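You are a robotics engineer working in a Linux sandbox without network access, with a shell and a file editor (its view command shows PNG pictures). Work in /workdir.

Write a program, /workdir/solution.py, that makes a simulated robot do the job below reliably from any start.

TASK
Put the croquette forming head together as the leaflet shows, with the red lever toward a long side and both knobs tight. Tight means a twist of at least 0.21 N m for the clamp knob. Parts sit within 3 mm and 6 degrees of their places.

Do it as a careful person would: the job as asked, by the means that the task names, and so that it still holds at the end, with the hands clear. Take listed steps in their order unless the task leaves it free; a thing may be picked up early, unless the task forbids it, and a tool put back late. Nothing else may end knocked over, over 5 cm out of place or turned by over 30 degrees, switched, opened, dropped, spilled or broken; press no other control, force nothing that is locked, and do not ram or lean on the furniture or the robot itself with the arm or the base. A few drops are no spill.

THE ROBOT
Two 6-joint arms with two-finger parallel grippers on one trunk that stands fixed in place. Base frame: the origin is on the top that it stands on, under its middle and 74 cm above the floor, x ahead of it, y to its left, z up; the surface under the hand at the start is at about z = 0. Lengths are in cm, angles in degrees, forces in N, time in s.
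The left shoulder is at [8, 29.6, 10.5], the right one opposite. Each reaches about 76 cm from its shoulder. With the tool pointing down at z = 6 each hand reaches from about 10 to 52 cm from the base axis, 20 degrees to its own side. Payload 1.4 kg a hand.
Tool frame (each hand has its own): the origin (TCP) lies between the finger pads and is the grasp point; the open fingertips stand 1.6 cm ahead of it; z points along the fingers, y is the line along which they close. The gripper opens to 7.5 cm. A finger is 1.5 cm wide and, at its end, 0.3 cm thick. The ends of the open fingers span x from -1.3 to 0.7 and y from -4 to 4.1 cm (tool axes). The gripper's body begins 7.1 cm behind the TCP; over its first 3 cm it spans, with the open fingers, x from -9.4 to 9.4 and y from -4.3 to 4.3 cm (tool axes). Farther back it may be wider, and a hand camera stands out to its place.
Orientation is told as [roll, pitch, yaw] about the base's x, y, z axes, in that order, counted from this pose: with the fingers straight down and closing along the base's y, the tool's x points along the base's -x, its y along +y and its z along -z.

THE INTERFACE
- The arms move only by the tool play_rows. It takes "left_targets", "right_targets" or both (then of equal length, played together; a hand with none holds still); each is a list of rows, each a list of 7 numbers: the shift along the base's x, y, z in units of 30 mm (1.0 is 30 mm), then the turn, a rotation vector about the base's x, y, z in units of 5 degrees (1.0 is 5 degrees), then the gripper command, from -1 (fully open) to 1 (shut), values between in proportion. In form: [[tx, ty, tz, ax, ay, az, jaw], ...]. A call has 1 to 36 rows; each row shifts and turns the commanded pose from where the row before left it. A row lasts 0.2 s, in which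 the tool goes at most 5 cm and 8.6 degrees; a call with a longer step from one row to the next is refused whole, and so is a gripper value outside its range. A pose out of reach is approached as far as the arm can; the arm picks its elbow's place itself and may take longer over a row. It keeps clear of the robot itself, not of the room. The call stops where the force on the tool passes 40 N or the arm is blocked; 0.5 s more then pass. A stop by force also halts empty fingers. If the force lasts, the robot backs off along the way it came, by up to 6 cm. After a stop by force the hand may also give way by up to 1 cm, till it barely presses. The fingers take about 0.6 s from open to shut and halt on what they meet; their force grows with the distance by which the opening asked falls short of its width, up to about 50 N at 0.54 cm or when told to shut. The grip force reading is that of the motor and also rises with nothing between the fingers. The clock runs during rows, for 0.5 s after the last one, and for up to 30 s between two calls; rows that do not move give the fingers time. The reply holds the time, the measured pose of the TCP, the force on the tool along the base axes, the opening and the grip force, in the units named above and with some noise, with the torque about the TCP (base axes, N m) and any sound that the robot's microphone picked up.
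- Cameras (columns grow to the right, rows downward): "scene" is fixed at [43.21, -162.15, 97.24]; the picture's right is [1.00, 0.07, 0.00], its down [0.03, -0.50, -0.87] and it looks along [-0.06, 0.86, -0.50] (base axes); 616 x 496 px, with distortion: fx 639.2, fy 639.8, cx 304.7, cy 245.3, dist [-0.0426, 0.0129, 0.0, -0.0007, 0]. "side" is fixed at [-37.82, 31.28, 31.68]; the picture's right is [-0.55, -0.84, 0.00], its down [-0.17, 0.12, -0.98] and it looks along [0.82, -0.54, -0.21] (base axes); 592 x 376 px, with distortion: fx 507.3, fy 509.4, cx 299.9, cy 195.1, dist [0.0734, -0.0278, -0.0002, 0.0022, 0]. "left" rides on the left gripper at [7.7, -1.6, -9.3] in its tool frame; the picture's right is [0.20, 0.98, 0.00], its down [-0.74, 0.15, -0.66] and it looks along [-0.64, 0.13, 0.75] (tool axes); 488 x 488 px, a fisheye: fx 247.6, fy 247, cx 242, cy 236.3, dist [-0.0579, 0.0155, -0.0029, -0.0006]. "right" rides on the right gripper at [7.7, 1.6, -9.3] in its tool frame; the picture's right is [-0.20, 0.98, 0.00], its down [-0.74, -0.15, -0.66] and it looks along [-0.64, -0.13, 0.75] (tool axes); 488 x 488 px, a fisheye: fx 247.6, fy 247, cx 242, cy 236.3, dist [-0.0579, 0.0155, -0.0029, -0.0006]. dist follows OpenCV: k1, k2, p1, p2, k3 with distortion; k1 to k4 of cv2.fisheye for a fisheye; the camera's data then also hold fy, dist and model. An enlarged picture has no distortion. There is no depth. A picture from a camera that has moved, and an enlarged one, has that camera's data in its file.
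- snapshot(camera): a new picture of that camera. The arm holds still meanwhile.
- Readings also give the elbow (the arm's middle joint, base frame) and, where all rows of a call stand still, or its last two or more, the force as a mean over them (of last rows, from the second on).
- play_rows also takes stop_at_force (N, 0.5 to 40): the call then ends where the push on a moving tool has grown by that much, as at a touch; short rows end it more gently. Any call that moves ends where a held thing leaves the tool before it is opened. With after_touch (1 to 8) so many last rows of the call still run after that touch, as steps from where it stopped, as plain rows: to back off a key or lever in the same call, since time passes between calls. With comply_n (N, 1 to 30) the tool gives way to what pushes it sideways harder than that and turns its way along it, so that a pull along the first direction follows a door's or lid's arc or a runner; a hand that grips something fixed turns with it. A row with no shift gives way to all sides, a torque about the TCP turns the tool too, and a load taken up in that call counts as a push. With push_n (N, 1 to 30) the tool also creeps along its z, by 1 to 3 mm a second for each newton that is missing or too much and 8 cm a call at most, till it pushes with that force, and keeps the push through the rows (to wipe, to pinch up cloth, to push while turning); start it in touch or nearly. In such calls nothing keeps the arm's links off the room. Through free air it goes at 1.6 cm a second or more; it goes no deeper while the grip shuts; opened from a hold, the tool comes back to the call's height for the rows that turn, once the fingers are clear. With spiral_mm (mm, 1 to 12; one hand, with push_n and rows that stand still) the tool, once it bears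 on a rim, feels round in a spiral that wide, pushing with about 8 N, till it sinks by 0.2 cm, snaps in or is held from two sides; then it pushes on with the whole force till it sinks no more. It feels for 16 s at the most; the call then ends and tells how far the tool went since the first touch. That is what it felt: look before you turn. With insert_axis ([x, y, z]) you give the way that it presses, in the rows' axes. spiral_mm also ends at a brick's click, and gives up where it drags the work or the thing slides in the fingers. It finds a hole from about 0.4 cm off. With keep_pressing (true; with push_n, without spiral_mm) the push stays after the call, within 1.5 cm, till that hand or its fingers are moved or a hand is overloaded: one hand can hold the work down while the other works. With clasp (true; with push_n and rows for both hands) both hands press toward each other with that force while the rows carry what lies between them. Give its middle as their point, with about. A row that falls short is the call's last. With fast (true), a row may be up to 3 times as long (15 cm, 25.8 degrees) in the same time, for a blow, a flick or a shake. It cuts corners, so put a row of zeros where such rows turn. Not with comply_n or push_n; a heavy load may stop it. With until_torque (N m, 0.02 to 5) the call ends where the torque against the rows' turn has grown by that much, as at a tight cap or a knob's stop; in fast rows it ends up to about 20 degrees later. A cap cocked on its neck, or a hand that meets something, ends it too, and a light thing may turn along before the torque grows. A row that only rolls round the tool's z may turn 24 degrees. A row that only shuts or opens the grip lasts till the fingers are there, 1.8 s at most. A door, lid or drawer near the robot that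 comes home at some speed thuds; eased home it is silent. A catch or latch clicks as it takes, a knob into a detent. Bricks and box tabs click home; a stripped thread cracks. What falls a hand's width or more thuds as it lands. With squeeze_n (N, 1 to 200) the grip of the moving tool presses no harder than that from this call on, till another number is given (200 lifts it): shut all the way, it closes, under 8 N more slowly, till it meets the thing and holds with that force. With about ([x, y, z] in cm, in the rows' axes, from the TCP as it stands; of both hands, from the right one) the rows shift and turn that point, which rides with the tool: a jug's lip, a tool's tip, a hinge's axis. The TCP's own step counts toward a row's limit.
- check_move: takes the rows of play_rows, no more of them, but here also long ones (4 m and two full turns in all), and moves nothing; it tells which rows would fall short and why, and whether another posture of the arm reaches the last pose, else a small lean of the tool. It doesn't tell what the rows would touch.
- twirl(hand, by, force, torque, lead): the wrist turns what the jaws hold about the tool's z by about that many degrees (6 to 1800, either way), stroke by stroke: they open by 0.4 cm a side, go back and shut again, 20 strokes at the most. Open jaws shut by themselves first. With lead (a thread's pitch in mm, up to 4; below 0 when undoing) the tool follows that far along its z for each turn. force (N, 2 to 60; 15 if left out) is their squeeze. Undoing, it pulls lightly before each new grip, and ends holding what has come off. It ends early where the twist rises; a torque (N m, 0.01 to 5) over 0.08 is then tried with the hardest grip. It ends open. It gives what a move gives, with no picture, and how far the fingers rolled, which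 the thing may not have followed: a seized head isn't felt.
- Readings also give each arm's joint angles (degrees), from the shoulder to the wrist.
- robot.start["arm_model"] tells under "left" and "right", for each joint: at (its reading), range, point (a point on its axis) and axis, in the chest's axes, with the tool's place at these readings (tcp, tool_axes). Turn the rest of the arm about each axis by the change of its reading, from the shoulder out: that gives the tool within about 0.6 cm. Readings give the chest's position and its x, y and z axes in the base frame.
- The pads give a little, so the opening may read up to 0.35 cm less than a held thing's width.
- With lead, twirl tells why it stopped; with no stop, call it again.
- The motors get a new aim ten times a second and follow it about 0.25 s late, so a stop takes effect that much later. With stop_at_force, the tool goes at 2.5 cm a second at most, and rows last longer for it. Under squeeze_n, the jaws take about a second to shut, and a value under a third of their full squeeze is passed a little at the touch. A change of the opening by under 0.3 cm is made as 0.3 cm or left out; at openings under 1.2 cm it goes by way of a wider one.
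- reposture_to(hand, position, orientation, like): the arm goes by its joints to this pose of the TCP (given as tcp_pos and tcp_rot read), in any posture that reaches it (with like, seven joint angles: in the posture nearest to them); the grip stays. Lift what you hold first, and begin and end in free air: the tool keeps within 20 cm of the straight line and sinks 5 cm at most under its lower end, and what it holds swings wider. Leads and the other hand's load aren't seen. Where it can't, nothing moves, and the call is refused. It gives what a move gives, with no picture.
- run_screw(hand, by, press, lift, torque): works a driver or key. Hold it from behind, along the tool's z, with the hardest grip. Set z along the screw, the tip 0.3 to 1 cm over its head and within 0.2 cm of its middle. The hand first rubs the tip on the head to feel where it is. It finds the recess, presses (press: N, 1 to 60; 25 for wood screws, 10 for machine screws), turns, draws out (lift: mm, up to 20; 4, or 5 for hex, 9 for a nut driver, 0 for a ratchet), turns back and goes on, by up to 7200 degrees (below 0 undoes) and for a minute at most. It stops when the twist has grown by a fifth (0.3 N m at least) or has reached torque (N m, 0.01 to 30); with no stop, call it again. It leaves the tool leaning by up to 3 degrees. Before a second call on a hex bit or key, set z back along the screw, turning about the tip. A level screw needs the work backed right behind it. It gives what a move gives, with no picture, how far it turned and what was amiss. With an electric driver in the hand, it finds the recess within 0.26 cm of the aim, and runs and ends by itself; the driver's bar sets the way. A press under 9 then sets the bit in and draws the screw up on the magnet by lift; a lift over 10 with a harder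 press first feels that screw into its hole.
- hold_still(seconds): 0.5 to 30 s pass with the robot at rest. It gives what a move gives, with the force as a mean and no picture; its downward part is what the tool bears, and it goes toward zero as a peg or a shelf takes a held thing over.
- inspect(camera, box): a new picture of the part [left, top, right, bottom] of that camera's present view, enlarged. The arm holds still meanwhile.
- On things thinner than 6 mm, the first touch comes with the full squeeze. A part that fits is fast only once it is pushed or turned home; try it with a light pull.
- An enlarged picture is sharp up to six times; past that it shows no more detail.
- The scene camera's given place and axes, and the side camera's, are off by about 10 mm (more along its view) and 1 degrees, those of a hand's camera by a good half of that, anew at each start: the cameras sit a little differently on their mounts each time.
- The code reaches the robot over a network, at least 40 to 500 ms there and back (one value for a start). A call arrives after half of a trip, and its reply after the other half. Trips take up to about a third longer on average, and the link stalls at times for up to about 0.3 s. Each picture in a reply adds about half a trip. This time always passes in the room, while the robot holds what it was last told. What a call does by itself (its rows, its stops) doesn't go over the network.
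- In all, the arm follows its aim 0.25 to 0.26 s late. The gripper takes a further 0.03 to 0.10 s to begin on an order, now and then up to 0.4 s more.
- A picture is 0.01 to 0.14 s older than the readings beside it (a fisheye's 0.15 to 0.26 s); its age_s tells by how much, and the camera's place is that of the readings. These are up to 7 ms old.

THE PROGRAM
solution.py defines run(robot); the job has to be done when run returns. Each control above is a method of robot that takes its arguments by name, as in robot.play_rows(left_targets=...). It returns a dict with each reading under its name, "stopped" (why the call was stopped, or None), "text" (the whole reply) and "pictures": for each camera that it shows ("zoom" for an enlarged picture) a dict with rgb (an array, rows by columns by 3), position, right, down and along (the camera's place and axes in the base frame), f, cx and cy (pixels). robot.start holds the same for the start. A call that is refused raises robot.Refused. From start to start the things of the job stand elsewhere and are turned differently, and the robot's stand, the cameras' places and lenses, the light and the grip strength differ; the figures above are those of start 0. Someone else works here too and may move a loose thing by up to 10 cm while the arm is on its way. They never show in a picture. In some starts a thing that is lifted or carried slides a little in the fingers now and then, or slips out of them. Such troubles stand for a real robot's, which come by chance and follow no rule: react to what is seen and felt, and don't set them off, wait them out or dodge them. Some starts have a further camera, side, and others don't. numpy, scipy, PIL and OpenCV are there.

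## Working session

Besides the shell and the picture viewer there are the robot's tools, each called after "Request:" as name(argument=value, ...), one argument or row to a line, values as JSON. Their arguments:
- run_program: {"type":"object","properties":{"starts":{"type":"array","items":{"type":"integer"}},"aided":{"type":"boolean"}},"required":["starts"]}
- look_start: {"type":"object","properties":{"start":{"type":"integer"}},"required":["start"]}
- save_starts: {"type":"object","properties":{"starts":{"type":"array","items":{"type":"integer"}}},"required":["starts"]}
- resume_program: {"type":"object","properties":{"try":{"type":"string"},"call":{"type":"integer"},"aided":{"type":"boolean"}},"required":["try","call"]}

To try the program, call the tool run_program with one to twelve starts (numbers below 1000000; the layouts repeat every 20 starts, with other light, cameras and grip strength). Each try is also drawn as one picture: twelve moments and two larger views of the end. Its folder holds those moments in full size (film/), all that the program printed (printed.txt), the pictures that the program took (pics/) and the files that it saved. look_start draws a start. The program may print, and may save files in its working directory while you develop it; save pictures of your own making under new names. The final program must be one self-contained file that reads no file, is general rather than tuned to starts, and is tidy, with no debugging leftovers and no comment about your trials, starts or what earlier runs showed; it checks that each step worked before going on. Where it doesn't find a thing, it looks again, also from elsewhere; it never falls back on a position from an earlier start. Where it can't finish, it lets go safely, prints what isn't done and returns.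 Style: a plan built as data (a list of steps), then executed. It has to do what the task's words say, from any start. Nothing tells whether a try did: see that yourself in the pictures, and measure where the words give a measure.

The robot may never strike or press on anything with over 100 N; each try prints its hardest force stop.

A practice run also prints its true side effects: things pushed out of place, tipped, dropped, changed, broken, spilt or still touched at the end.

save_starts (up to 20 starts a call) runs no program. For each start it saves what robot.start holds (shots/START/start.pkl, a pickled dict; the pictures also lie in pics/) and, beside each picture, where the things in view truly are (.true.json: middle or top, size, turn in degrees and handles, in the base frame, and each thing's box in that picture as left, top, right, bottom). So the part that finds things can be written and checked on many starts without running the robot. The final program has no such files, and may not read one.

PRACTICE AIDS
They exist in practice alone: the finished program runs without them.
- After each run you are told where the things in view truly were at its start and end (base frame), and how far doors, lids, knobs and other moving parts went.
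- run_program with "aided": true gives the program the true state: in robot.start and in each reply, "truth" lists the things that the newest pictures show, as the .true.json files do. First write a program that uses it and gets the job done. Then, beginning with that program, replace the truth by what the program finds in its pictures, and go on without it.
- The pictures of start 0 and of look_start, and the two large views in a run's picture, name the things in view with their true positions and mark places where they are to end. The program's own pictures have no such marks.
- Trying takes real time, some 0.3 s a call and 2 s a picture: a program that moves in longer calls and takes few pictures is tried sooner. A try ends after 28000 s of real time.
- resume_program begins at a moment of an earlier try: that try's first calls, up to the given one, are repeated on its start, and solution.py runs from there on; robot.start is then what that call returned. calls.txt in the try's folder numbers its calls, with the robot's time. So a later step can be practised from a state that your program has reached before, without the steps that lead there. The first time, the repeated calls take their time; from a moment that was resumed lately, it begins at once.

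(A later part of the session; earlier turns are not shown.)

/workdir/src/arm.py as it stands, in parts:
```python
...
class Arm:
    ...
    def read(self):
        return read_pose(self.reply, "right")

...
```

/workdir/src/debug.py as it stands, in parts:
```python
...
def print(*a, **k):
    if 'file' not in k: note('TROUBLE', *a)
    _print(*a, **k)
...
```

View /workdir/runs/038_start113/film.png

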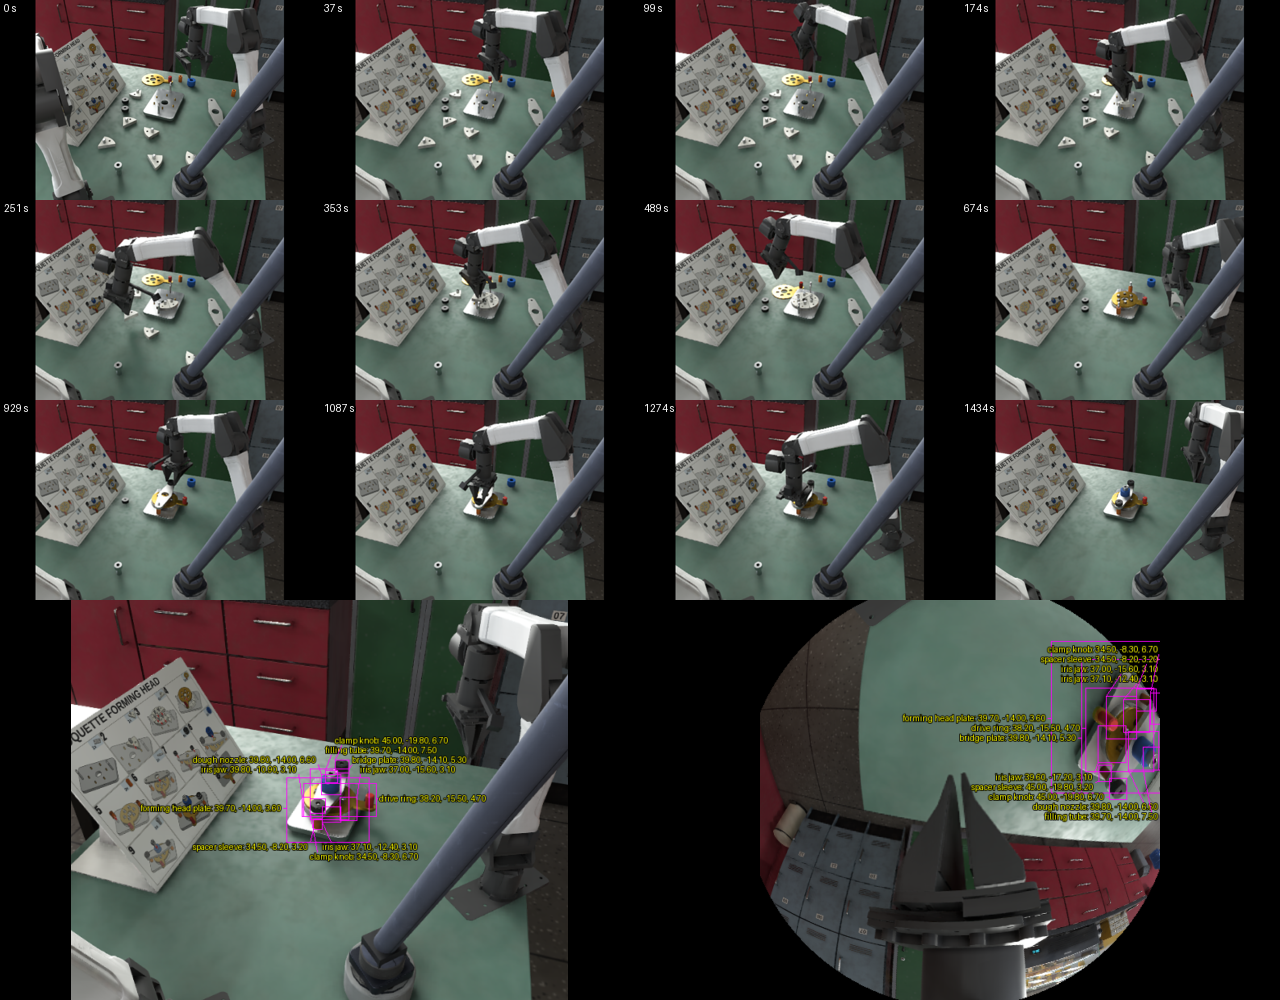

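View /workdir/runs/038_start118/film.png

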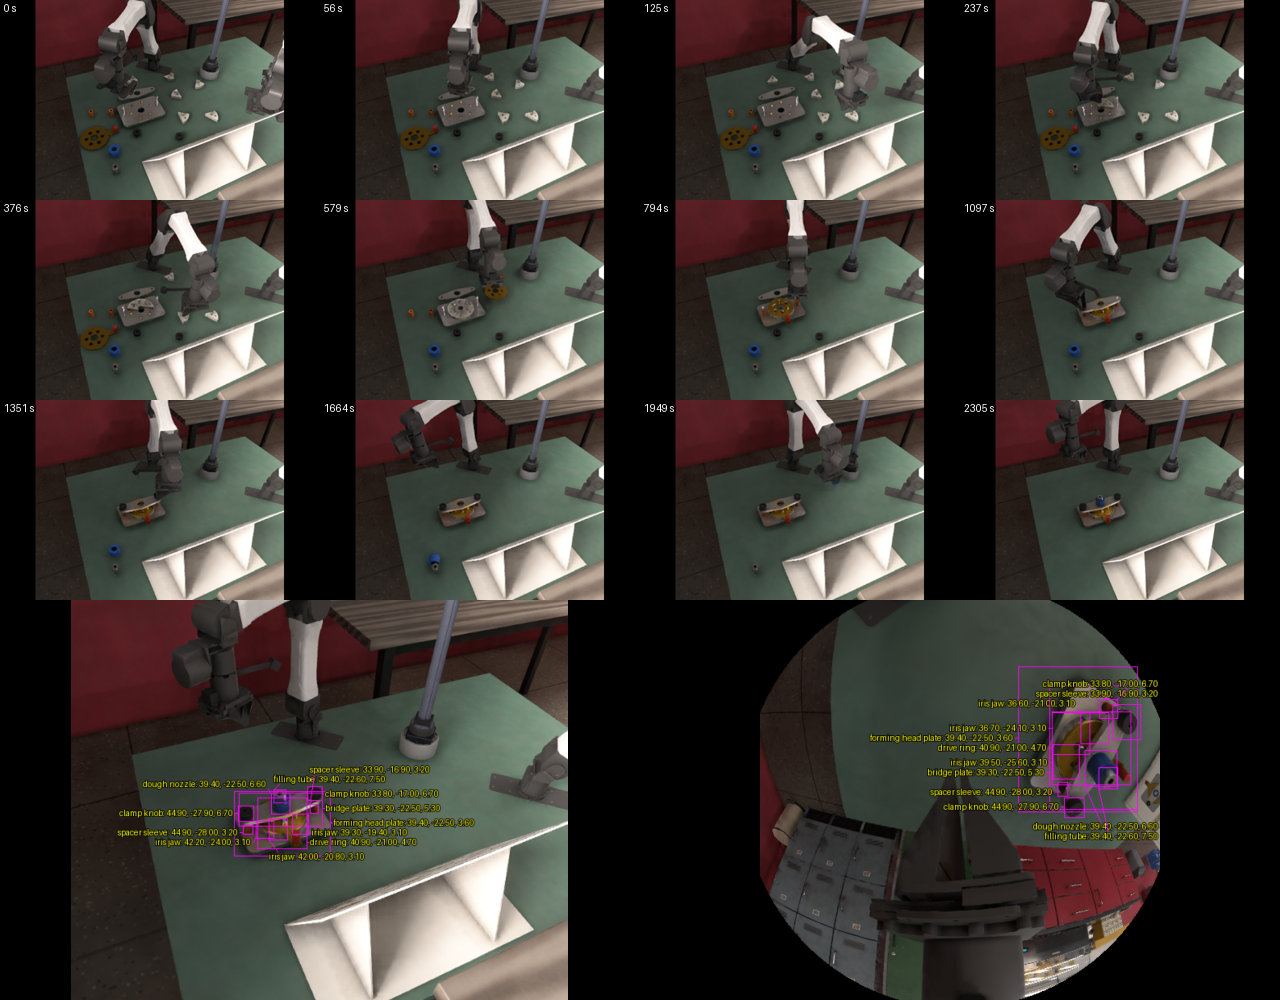

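```bash
cd /workdir && cat > tools/t42.py <<'EOF'
import numpy as np
# plate; 6 jaws; ring; bridge; nozzle; tube; 2 sleeves; 2 knobs  (x y z yaw), copied from the reply of run 038
D = {
112:"41.7 -20 3.6 -45;44.5 -21.5 3.1 -45;41.6 -16.9 3.1 75;39.1 -21.7 3.1 -165;44.4 -18.3 3.1 16;39 -18.5 3.1 136;41.8 -23.1 3.1 -104;43.2 -18.4 4.7 136;41.7 -20 5.3 -45;41.7 -20 6.6 0;41.7 -20 7.5 0;36.2 -14.5 3.2 0;47.3 -25.4 3.2 0;36.2 -14.5 6.7 0;47.3 -25.4 6.7 0",
113:"39.7 -14 3.6 -48;37.1 -12.4 3.1 133;42.4 -12.5 3.1 12;42.4 -15.6 3.1 -48;39.6 -17.2 3.1 -106;39.8 -10.9 3.1 72;37 -15.6 3.1 -167;38.2 -15.5 4.7 -48;39.8 -14.1 5.3 -48;39.8 -14 6.6 0;39.7 -14 7.5 0;45 -19.8 3.2 0;34.5 -8.2 3.2 0;34.5 -8.3 6.7 0;45 -19.8 6.7 0",
114:"40.7 -14 3.6 -48;40.8 -10.9 3.1 72;43.4 -12.5 3.1 13;40.6 -17.1 3.1 -107;43.3 -15.7 3.1 -48;38 -12.4 3.1 133;37.9 -15.4 3.1 -168;42.2 -12.6 4.7 132;40.6 -14 5.3 -48;40.7 -14 6.6 0;40.7 -14 7.5 0;35.5 -8.2 3.2 0;46 -19.8 3.2 0;45.9 -19.8 6.7 0;35.4 -8.2 6.7 0",
115:"43.5 -24.4 3.6 -40;46.4 -25.7 3.1 -39;43.8 -27.6 3.1 -100;41 -26.3 3.1 -160;43.2 -21.3 3.1 79;46 -22.6 3.1 20;40.7 -23.2 3.1 139;44.8 -22.8 4.7 139;43.5 -24.4 5.3 -40;43.5 -24.4 6.6 0;43.5 -24.4 7.5 0;49.5 -29.5 3.2 0;37.6 -19.4 3.2 0;37.6 -19.4 6.7 0;49.5 -29.5 6.7 0",
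116:"40.2 -13.9 3.6 -56;40.7 -10.8 3.1 65;39.7 -17 3.1 -116;37.8 -11.9 3.1 124;43.1 -12.8 3.1 4;42.6 -15.9 3.1 -56;37.3 -15 3.1 -176;42 -12.7 4.7 124;40.2 -13.9 5.3 -56;40.1 -13.8 6.6 0;40.1 -13.8 7.5 0;44.6 -20.3 3.2 0;35.8 -7.4 3.2 0;44.6 -20.3 6.7 0;35.8 -7.4 6.7 0",
117:"42.1 -23 3.6 -51;39.5 -21.2 3.1 129;42.3 -19.9 3.1 69;44.9 -21.6 3.1 10;39.2 -24.4 3.1 -170;41.8 -26.1 3.1 -110;44.6 -24.8 3.1 -50;43.6 -21.6 4.7 129;42.1 -23 5.3 -51;42.1 -23 6.6 0;42.1 -23 7.5 0;37.2 -16.9 3.2 0;47.1 -29 3.2 0;47 -29 6.7 0;37.2 -16.9 6.7 0",
118:"39.4 -22.5 3.6 -45;36.6 -21 3.1 135;42.2 -24 3.1 -45;42 -20.8 3.1 15;36.7 -24.1 3.1 -165;39.5 -25.6 3.1 -106;39.3 -19.4 3.1 76;40.9 -21 4.7 136;39.3 -22.5 5.3 -45;39.4 -22.5 6.6 0;39.4 -22.6 7.5 0;33.9 -16.9 3.2 0;44.9 -28 3.2 0;33.8 -17 6.7 0;44.9 -27.9 6.7 0",
119:"39.6 -13.5 3.6 -49;36.8 -15 3.1 -169;42.3 -12.1 3.1 11;36.9 -11.8 3.1 131;39.4 -16.7 3.1 -109;42.2 -15.2 3.1 -49;39.7 -10.4 3.1 71;41.2 -12.1 4.7 131;39.5 -13.5 5.3 131;39.6 -13.5 6.6 0;39.6 -13.6 7.5 0;44.7 -19.4 3.2 0;34.5 -7.6 3.2 0;34.5 -7.6 6.7 0;44.7 -19.4 6.7 0",
120:"46.4 -19.7 3.6 -47;49 -21.3 3.1 -46;46.4 -16.6 3.1 73;46.3 -22.8 3.1 -106;49 -18.2 3.1 14;43.6 -21.3 3.1 -167;43.6 -18.1 3.1 134;47.8 -18.3 4.7 133;46.3 -19.7 5.3 -47;46.4 -19.7 6.6 0;46.3 -19.7 7.5 0;41 -14 3.2 0;51.8 -25.3 3.2 0;41 -14 6.7 0;51.7 -25.3 6.7 0",
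121:"42.2 -20.5 3.6 -44;44.8 -18.8 3.1 16;44.9 -22 3.1 -43;39.4 -19.1 3.1 135;42 -17.3 3.1 75;42.2 -23.6 3.1 -103;39.5 -22.2 3.1 -165;43.5 -19 4.7 135;42.2 -20.5 5.3 -44;42.2 -20.5 6.6 0;42.3 -20.5 7.5 0;36.6 -15 3.2 0;47.8 -25.9 3.2 0;47.8 -25.9 6.7 0;36.6 -15 6.7 0",
122:"37.9 -13.6 3.6 -56;40.3 -15.7 3.1 -55;38.4 -10.6 3.1 65;35.5 -11.7 3.1 123;35 -14.8 3.1 -176;40.8 -12.6 3.1 5;37.4 -16.8 3.1 -115;39.6 -12.5 4.7 124;37.9 -13.7 5.3 -56;37.9 -13.8 6.6 0;37.9 -13.8 7.5 0;42.4 -20.1 3.2 0;33.6 -7.2 3.2 0;42.3 -20.1 6.7 0;33.6 -7.2 6.7 0",
123:"46.1 -14.4 3.6 -118;48.4 -16.5 3.1 -57;43 -15.3 3.1 -178;45.4 -17.5 3.1 -117;43.6 -12.3 3.1 122;46.6 -11.3 3.1 62;49 -13.3 3.1 3;47.8 -15.4 4.7 62;46 -14.4 5.3 62;46 -14.4 6.6 0;46 -14.5 7.5 0;49.7 -7.5 3.2 0;42.5 -21.2 3.2 0;42.4 -21.3 6.7 0;49.7 -7.4 6.7 0"}
import sys
if len(sys.argv) > 1: exec(open(sys.argv[1]).read())
def R(a): a=np.radians(a); return np.array([[np.cos(a),-np.sin(a)],[np.sin(a),np.cos(a)]])
w=lambda a,p:(a+p/2)%p-p/2
rows={}
for s,t in D.items():
    A=np.array([[float(v) for v in r.split()] for r in t.split(';')]); c,y=A[0,:2],A[0,3]
    out=[]
    for i,r in enumerate(A[1:]):
        per=60 if i<6 else 180
        dy=w(r[3]-y,per) if i<8 else 0
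        frame=r[3]-dy if i<8 else y
        p=R(-frame)@(r[:2]-c)
        if i>=10: p=p*np.sign(p[0])
        out.append((*p,r[2],dy))
    rows[s]=np.array(out)
M=np.array(list(rows.values())); ref=np.median(M,0); ref[:6]=np.median(M[:,:6].reshape(-1,4),0); ref[7:10,:2]=0; ref[10:,:2]=(7.8,0)
print(np.round(ref[[0,6,7,10],:3],2))
for s,m in rows.items():
    print(s,'worst offset mm %.1f'%(10*np.linalg.norm((m-ref)[:,:3],axis=1).max()),'worst turn deg %.0f'%np.abs(m[:,3]).max())
EOF
python3 tools/t42.py; cat src/kin.py src/arm.py
```

```text
[[ 2.99  0.9   3.1 ]
 [ 0.03 -2.06  4.7 ]
 [ 0.    0.    5.3 ]
 [ 7.8   0.    3.2 ]]
112 worst offset mm 1.4 worst turn deg 1
113 worst offset mm 1.4 worst turn deg 2
114 worst offset mm 1.2 worst turn deg 1
115 worst offset mm 1.2 worst turn deg 1
116 worst offset mm 1.4 worst turn deg 1
117 worst offset mm 1.1 worst turn deg 1
118 worst offset mm 1.2 worst turn deg 1
119 worst offset mm 1.1 worst turn deg 0
120 worst offset mm 1.3 worst turn deg 1
121 worst offset mm 1.5 worst turn deg 1
122 worst offset mm 2.0 worst turn deg 1
123 worst offset mm 1.7 worst turn deg 1
"""Puts the croquette forming head together with the right arm and its camera.

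The arm surveys the table, learns its own errors from the base plate, and then works through PLAN. Every part is taken
and lined up by fitting its model's edges to pictures, and is checked at its seat before the next step begins. After a
mishap the table is looked over again and the step is repeated. Lengths are in cm; poses are 4 x 4 matrices.
"""
from collections import Counter, namedtuple
from contextlib import suppress
from functools import lru_cache
from itertools import groupby, product

import cv2
import numpy as np
from scipy.optimize import least_squares
from scipy.spatial import ConvexHull
from scipy.spatial.transform import Rotation


# ---------------------------------------------------------------- poses and kinematics

UP = np.array([0.0, 0.0, 1.0])
DOWN_AXES = np.diag([-1.0, 1.0, -1.0])


def turn(vec):
    """Rotation matrix of a rotation vector (radians)."""
    x, y, z = vec
    a = (x * x + y * y + z * z) ** 0.5
    if a < 1e-12:
        return np.eye(3)
    k = np.array([[0, -z, y], [z, 0, -x], [-y, x, 0]]) / a
    return np.eye(3) + np.sin(a) * k + (1 - np.cos(a)) * k @ k


def turn_of(R):
    return Rotation.from_matrix(R).as_rotvec()


def about_z(deg):
    return turn([0, 0, np.radians(deg)])


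def pose(R=None, p=(0, 0, 0)):
    T = np.eye(4)
    if R is not None:
        T[:3, :3] = R
    T[:3, 3] = p
    return T


def flat(x, y, yaw=0.0, z=0.0):
    return pose(about_z(yaw), (x, y, z))


def inv(T):
    return pose(T[:3, :3].T, -T[:3, :3].T @ T[:3, 3])


def apply(T, P):
    return np.asarray(P, float) @ T[:3, :3].T + T[:3, 3]


def nudge(T, d):
    """T shifted by d[:3] and turned by d[3:] in its own frame."""
    return T @ pose(turn(d[3:]), d[:3])


def gap(A, B):
    """The d for which nudge(A, d) is B."""
    D = inv(A) @ B
    return np.r_[D[:3, 3], turn_of(D[:3, :3])]


def yaw_of(T):
    return np.degrees(np.arctan2(T[1, 0] - T[0, 1], T[0, 0] + T[1, 1]))


def wrap(deg, period=360.0):
    return (deg + period / 2) % period - period / 2


def unit(v):
    v = np.asarray(v, float)
    return v / (np.linalg.norm(v, axis=-1, keepdims=True) + 1e-12)


def nearest_rotation(M):
    u, _, vt = np.linalg.svd(M)
    return u @ vt


def cross(a, b):
    return np.array([a[1] * b[2] - a[2] * b[1], a[2] * b[0] - a[0] * b[2], a[0] * b[1] - a[1] * b[0]])


def polar(r, deg):
    return r * np.cos(np.radians(deg)), r * np.sin(np.radians(deg))


def angle_about(axis, a, b):
    """The turn about the axis that takes a toward b (radians)."""
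    return np.arctan2(axis @ cross(a, b), a @ b - (a @ axis) * (b @ axis))


def raised(T, height, up=UP):
    return pose(T[:3, :3], T[:3, 3] + height * up)


def backed(T, distance):
    """The tool's pose T drawn back along the fingers."""
    return T @ pose(p=(0, 0, -distance))


def tool_pose(p, yaw, lean=0.0):
    """The tool pointing down, turned by yaw, its fingers then swung away from the camera by lean."""
    return pose(about_z(yaw) @ turn([0, -np.radians(lean), 0]) @ DOWN_AXES, p)


class Chain:
    """Forward and inverse kinematics of one arm, in the base frame."""

    JOINTS = [0, 1, 3, 4, 5, 6]

    def __init__(self, start, side):
        m = start["arm_model"][side]
        chest = np.array(start["chest position"])
        self.zero = np.radians(m["at"])[self.JOINTS]
        self.limits = np.radians(m["range"])[self.JOINTS]
        self.limits[2, 0] = np.radians(22)
        self.points = P = np.array(m["point"])[self.JOINTS] + chest
        self.axes = A = unit(np.array(m["axis"])[self.JOINTS])
        self.tool = pose(nearest_rotation(np.array(m["tool_axes"]).T), m["tcp"] + chest)
        self.wrist = P[5] + A[5] * ((P[4] - P[5]) @ A[5])
        self.base = np.r_[P[0, :2], 0.0]

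    def forward(self, q):
        T = self.tool
        for point, axis, angle in zip(self.points[::-1], self.axes[::-1], (q - self.zero)[::-1]):
            R = turn(axis * angle)
            T = pose(R, point - R @ point) @ T
        return T

    def inverse(self, T):
        """The elbow-up joint angles that come nearest to T (limits not applied)."""
        P, A, d = self.points, self.axes, np.zeros(6)
        D = T @ inv(self.tool)
        wrist = apply(D, self.wrist) - P[0]
        d[0] = angle_about(A[0], self.wrist - P[0], wrist)
        back = turn(-d[0] * A[0])
        R = back @ D[:3, :3]
        pitch = angle_about(A[1], A[5], R @ A[5])
        pitched = turn(pitch * A[1])
        span = P[0] + back @ wrist + pitched @ (P[3] - self.wrist) - P[1]
        upper, fore, span = (v - A[1] * (v @ A[1]) for v in (P[2] - P[1], P[3] - P[2], span))
        bend = (span @ span - upper @ upper - fore @ fore) / (2 * np.sqrt((upper @ upper) * (fore @ fore)))
        d[2] = np.arccos(np.clip(bend, -1, 1)) - angle_about(A[1], upper, fore)
        d[1] = angle_about(A[1], upper + turn(d[2] * A[1]) @ fore, span)
        d[3] = pitch - d[1] - d[2]
        d[4] = angle_about(A[4], A[5], pitched.T @ R @ A[5])
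        d[5] = angle_about(A[5], A[4], (pitched @ turn(d[4] * A[4])).T @ R @ A[4])
        return wrap(self.zero + d, 2 * np.pi)

    def margins(self, q):
        """Degrees from each joint to its nearer limit."""
        return np.degrees(np.minimum(q - self.limits[:, 0], self.limits[:, 1] - q))


# ---------------------------------------------------------------- the arm

class Trouble(Exception):
    """A step did not go as it should."""


class Halted(Trouble):
    """The robot ended a move early."""


class Overturned(Trouble):
    """A part turns out to lie the other way round."""


class Unreachable(Trouble):
    """The arm cannot get to a pose."""

    def __init__(self):
        super().__init__("a pose is out of reach")


class Relief:
    """The height of whatever stands on the table, cell by cell."""

    CELL, CORNER, SIZE = 0.25, np.array([-30.0, -90.0]), (580, 520)

    def __init__(self, bodies, floor=0.0):
        self.heights, self.grown = np.full(self.SIZE, floor, np.float32), {}
        tiers = [apply(T, np.c_[outline, np.full(len(outline), z)])
                 for shape, T in bodies for slab in shape.slabs for z, outline in slab.tiers()]
        tiers = [(points[:, 2].max(), points) for points in tiers]
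        for points in (apply(T, shape.points) for shape, T in bodies if has_fallen(T)):
            tiers.append((points[:, 2].max(), points[ConvexHull(points[:, :2]).vertices]))
        for height, outline in sorted(tiers, key=lambda tier: tier[0]):
            cells = np.round((outline[:, :2] - self.CORNER) / self.CELL * 16).astype(np.int32)
            cv2.fillPoly(self.heights, [cells], max(float(height), floor), shift=4)

    def under(self, P, margin):
        """The greatest height within the margin around each point."""
        if margin not in self.grown:
            size = 2 * round(margin / self.CELL) + 1
            self.grown[margin] = cv2.dilate(self.heights, cv2.getStructuringElement(cv2.MORPH_ELLIPSE, (size, size)))
        ij = np.clip(((P[:, :2] - self.CORNER) / self.CELL + 0.5).astype(int), 0, np.array(self.SIZE[::-1]) - 1)
        return self.grown[margin][ij[:, 1], ij[:, 0]]

    def clearance(self, P, margin):
        return float((P[:, 2] - self.under(P, margin)).min())


def read_pose(reply, side):
    turned = Rotation.from_euler("xyz", reply[side + "_tcp_rot"], degrees=True).as_matrix()
    return pose(turned @ DOWN_AXES, reply[side + "_tcp_pos"])


def rows_along(poses, jaw):
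    return [[*map(float, np.r_[(B[:3, 3] - A[:3, 3]) / 3, np.degrees(turn_of(B[:3, :3] @ A[:3, :3].T)) / 5, jaw])]
            for A, B in zip(poses[:-1], poses[1:])]


def between(A, B, t):
    return pose(turn(t * turn_of(B[:3, :3] @ A[:3, :3].T)) @ A[:3, :3], A[:3, 3] + t * (B[:3, 3] - A[:3, 3]))


def paced(poses, speed):
    """The path through the poses as one pose per row, eased at both ends; speed is in cm per row."""
    steps = [max(np.linalg.norm(B[:3, 3] - A[:3, 3]) / speed, np.linalg.norm(gap(A, B)[3:]) / np.radians(7.0))
             for A, B in zip(poses[:-1], poses[1:])]
    ends = np.r_[0, np.cumsum(steps)]
    if ends[-1] < 1e-6:
        return poses[-1:]
    n = int(np.ceil(ends[-1] + 1.2))
    shares = np.minimum(1.0, 0.4 * np.minimum(np.arange(n) + 1, n - np.arange(n)))
    places = np.interp(np.cumsum(shares) / shares.sum() * ends[-1], ends, np.arange(len(ends)))
    legs = np.minimum(places.astype(int), len(poses) - 2)
    return [between(poses[i], poses[i + 1], at - i) for i, at in zip(legs, places)]


class Arm:
    """The right arm with its camera.

    Poses are the readings as corrected by the joints' offsets. They fit the pictures, but all lie beside the base
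    frame by the same small shift, which matters only for how far the arm reaches.
    """

    SHAKE = np.radians([1.0, 1.0, -1.0, 1.0, 1.0, 1.0])
    HEADROOM, ELBOWROOM, EASY_ELBOW = 3.2, 2.0, 44.0
    # The trim is how far the command lies beyond the aim (cm and radians), to make up for sag and friction.
    LEAST_TRIM, MOST_TRIM = np.array([[-1.3, -1.3, -0.8, -0.1, -0.1, -0.1], [1.3, 1.3, 1.6, 0.1, 0.1, 0.1]])

    def __init__(self, robot):
        self.robot, self.reply = robot, robot.start
        self.chain = Chain(robot.start, "right")
        self.aim, self.trim = self.read(), np.zeros(6)
        self.lens = View(robot.start["pictures"]["right"])
        self.given_mount = inv(self.aim) @ self.lens.read
        self.mount, self.offsets, self.shift = self.given_mount, np.zeros(6), np.zeros(3)
        self.asked = FULL_OPENING
        self.stands = Relief([(stands_shape(self.chain.base), np.eye(4))])

    def read(self):
        return read_pose(self.reply, "right")

    def true(self, read):
        return self.chain.forward(self.chain.inverse(read) + self.offsets)

    def tool(self):
        return self.true(self.read())

    def goal(self):
        return self.true(self.aim)

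    def opening(self):
        return self.reply["right_grip_width"]

    def joints(self, T):
        return self.chain.inverse(T) - self.offsets

    def postures(self, T):
        """The joints' angles at T, as they read and as they are."""
        return np.array([self.joints(T), self.chain.inverse(pose(p=self.shift) @ T)])

    def margin(self, T):
        return self.chain.margins(self.postures(T)).min()

    def reaches(self, T):
        """Whether the arm gets to T, however the hand may have to roll."""
        return self.chain.margins(self.postures(T))[:, :5].min() > 1.5

    def stretch(self, T):
        """Degrees by which the elbow is too straight; there the joints' friction reads as a great force."""
        return max(0.0, self.EASY_ELBOW - np.degrees(self.postures(T)[:, 2].min()))

    def polar(self, p):
        """Azimuth and distance of a point from the arm's base."""
        x, y = p[:2] - self.chain.base[:2]
        return np.degrees(np.arctan2(y, x)), np.hypot(x, y)

    def station(self, azimuth, radius, z, lean=0.0, spin=0.0):
        T = tool_pose(self.chain.base + np.r_[polar(radius, azimuth), z], azimuth, lean)
        return T @ pose(about_z(-spin))

    def easiest(self, poses):
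        """The first of the poses that the arm takes with ease, or else the one that strains it least."""
        strains = []
        for T in poses:
            strains.append((self.stretch(T) if self.reaches(T) else np.inf, T))
            if strains[-1][0] < 4:
                break
        return min(strains, key=lambda strain: strain[0])[1]

    def within_reach(self, T):
        """T, leaned outward as far as it takes to reach it."""
        across = about_z(self.polar(T[:3, 3])[0])[:, 1]
        T = self.easiest(pose(turn(-np.radians(lean) * across) @ T[:3, :3], T[:3, 3]) for lean in range(40))
        if not self.reaches(T):
            raise Unreachable
        return T

    def above(self, T, rise, sway=0.5):
        """T raised, and drawn in toward the arm's base by up to sway times the rise if that is easier."""
        inward = np.r_[polar(-rise, self.polar(T[:3, 3])[0]), 0]
        return self.easiest(pose(p=rise * UP + share * inward) @ T for share in np.arange(0, sway + 0.01, 0.1))

    def call(self, control, **arguments):
        try:
            return getattr(self.robot, control)(**arguments)
        except self.robot.Refused as refusal:
            raise Trouble(f"the robot refused a call ({refusal})") from None

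    def play_joints(self, path, **options):
        if self.chain.margins(path[-1]).min() < -3:
            raise Unreachable
        poses = [self.aim] + [self.chain.forward(q) for q in path]
        rows = rows_along(poses, np.clip(1 - 2 * self.asked / FULL_OPENING, -1, 1))
        for i in range(0, len(rows), 36):
            self.reply = self.call("play_rows", right_targets=rows[i:i + 36], **options)
            self.aim = poses[min(i + 36, len(rows))]
            if self.reply["stopped"] or "out of reach" in self.reply["text"]:
                self.aim, self.trim = self.read(), np.zeros(6)
                raise Halted(f"the arm stopped ({self.reply['stopped'] or 'it fell short'})")

    def play(self, poses, **options):
        self.play_joints([self.joints(T) for T in poses], **options)

    def move(self, T, speed=1.0):
        self.play(paced([self.goal(), T], speed) + [T])

    def grip(self, opening, **options):
        self.asked = opening
        self.play([self.goal()], **options)

    def shake(self, T, size=0.9):
        """Joint angles for a fading shake about T, which takes the friction out of the joints."""
        return [self.joints(T) + self.SHAKE * s * (-1) ** k for k, s in enumerate(np.linspace(size, 0, 10))]

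    def settle(self, T, drop=0.0):
        """Come to rest at T, from drop above it."""
        above = self.above(T, drop)
        path = [self.joints(P) for P in paced([self.goal(), above], 1.0)] + self.shake(above)
        self.play_joints(path + [self.joints(P) for P in paced([above, T, T], 0.3) + [T]])
        short = np.r_[(self.aim - self.read())[:3, 3], gap(self.read(), self.aim)[3:]]
        more = np.clip(self.trim + 0.6 * short, self.LEAST_TRIM, self.MOST_TRIM) - self.trim
        self.aim, self.trim = pose(p=-more[:3]) @ self.aim @ pose(turn(-more[3:])), self.trim + more

    def lower(self, T):
        """Go down to T in stages, each from where the hand has really got to; gives the height still missing."""
        self.move(raised(T, 0.6), 0.6)
        for _ in range(2):
            short = self.tool()[2, 3] - T[2, 3]
            if short > 0.1:
                self.move(raised(self.goal(), -min(short, 0.9)), 0.3)
        return self.tool()[2, 3] - T[2, 3]

    def touch_down(self, most):
        """Go down step by step until the hand stays behind its aim, then ease off."""
        top, height = self.goal(), self.tool()[2, 3]
        for depth in np.arange(0.4, most, 0.4):
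            self.move(raised(top, -depth), 0.3)
            lag = depth - height + self.tool()[2, 3]
            if lag > 0.6:
                self.move(raised(top, lag - depth - 0.25))
                return

    def lift(self, rise):
        self.move(self.within_reach(self.above(self.goal(), rise)), 0.8)

    def twist(self):
        """The torque (N m) that resists a clockwise turn of the hand."""
        return self.reply["right_ft_torque"][2]

    def route(self, stops, relief, points):
        """Poses along the joints' way through the stops, each high enough to clear everything."""
        poses = []
        for a, b in zip(stops[:-1], stops[1:]):
            n = 2 + int(np.degrees(np.abs((b - a) * [2, 1, 1, 1, 1, 0.7]).max()) / 3)
            poses += [self.chain.forward(q + self.offsets) for q in np.linspace(a, b, n)]
        lifts = np.zeros(len(poses))
        for _ in range(3):
            lack = np.array([self.HEADROOM - relief.clearance(apply(T, points), self.ELBOWROOM) for T in poses]).clip(0)
            apart = np.abs(np.arange(len(lack)) - np.arange(len(lack))[:, None])
            lack = (lack - 0.4 * (apart - 1).clip(0)).max(1)
            lifts += lack
            if lifts.max() > 15:
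                return None
            if lack.max() < 0.1:
                break
            try:
                poses = [self.within_reach(raised(T, lift)) for T, lift in zip(poses, lack)]
            except Unreachable:
                return None
        return poses if all(self.stands.clearance(apply(T, points), 0.0) > 0 for T in poses[2:]) else None

    def travel(self, T, relief, opening, load=np.zeros((0, 3))):
        """Go up, set the fingers, go across and down to T; load holds points on what is carried (tool frame)."""
        points = np.vstack([hand_points(round(max(opening, self.opening()), 1)), load])
        a, b = self.joints(self.goal()), self.joints(T)
        hub = self.joints(self.station(20, 28, 12))[:5]
        for stops in ([a, b], [a, np.r_[hub, a[5]], np.r_[hub, b[5]], b]):
            way = self.route(stops, relief, points)
            if way:
                path = paced([self.goal(), way[0]], 1.5) + way[:1]
                if opening != self.asked:
                    self.play(path)
                    path, self.asked = [], opening
                self.play(path + paced(way, 3.0) + way[-1:] + paced([way[-1], T], 1.5) + [T])
                return
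        raise Unreachable

    def look(self, box=None):
        """A picture from the hand's camera: the whole, or the part box enlarged."""
        if box is None:
            view = View(self.call("snapshot", camera="right")["pictures"]["right"])
        else:
            view = View(self.call("inspect", camera="right", box=[int(v) for v in box])["pictures"]["zoom"])
        view.joints, view.opening = self.chain.inverse(self.read()), self.opening()
        return self.place_camera(view)

    def look_at(self, points, least=120):
        """An enlarged picture of the points (base frame), as far as they lie well within the lens's circle."""
        uv = self.lens.project(apply(inv(self.tool() @ self.mount), points))
        centre = np.array([self.lens.cx, self.lens.cy])
        inner = np.linalg.norm(uv - centre, axis=1) < 175
        uv = uv[inner] if inner.any() else centre[None]
        middle, half = (uv.min(0) + uv.max(0)) / 2, max(np.ptp(uv, axis=0).max() + 36, least) / 2
        while np.hypot(*(np.abs(middle - centre) + half)) > 215:
            middle, half = middle + 0.02 * (centre - middle), 0.98 * half
        return self.look(np.r_[middle - half, middle + half])

    def place_camera(self, view):
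        view.tool = self.chain.forward(view.joints + self.offsets)
        view.T = view.tool @ self.mount
        view.hidden = [(gripper_shape(view.opening), inv(self.mount))]
        return view

    def calibrate(self, sightings, fingers, plate):
        """Fit the joints' offsets and the camera's mount to sightings of the plate and of the fingers."""
        def weights(fit, floor):
            doubt = np.linalg.inv(fit.info + 1e-3 * np.eye(6)) + np.diag(np.square(floor))
            return np.linalg.cholesky(np.linalg.inv(doubt)).T

        plate_weights = [weights(fit, [0.12, 0.12, 0.12, 0.004, 0.004, 0.004]) for _, fit in sightings]
        finger_weights = [weights(fit, [0.01, 0.01, 0.01, 0.002, 0.002, 0.002]) for fit in fingers]

        def misses(x):
            mount, placed = nudge(self.given_mount, x[6:12]), plate @ flat(*x[12:])
            parts = [x[:6] / np.radians([1, 3, 3, 3, 3, 3]), x[6:9] / 0.5, x[9:12] / 0.01]
            parts += [W @ gap(fit.X, inv(mount)) for fit, W in zip(fingers, finger_weights)]
            parts += [W @ gap(fit.X, inv(self.chain.forward(q + x[:6]) @ mount) @ placed)
                      for (q, fit), W in zip(sightings, plate_weights)]
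            return np.concatenate(parts)

        x = np.zeros(15)
        for loss in ("soft_l1", "cauchy"):
            x = least_squares(misses, x, loss=loss, f_scale=2.0, x_scale="jac").x
        self.offsets, self.mount = x[:6], nudge(self.given_mount, x[6:12])
        over_plate = self.station(*self.polar(plate[:3, 3]), 5)
        self.shift = (over_plate - self.true(over_plate))[:3, 3] * (1, 1, 0)
        return plate @ flat(*x[12:])


def park_left_arm(robot):
    """Swing the left arm out to its own side, where it is in nobody's way."""
    chain = Chain(robot.start, "left")
    start = read_pose(robot.start, "left")
    x, y, _ = start[:3, 3] - chain.base
    azimuths = np.linspace(np.degrees(np.arctan2(y, x)), 90, 12)
    way = [start] + [tool_pose(chain.base + np.r_[polar(17, a), 14], a) for a in azimuths]
    way.append(tool_pose(chain.base + (0, 32, 15), 90))
    robot.play_rows(left_targets=rows_along([start] + paced(way, 2.5), -1.0))
```

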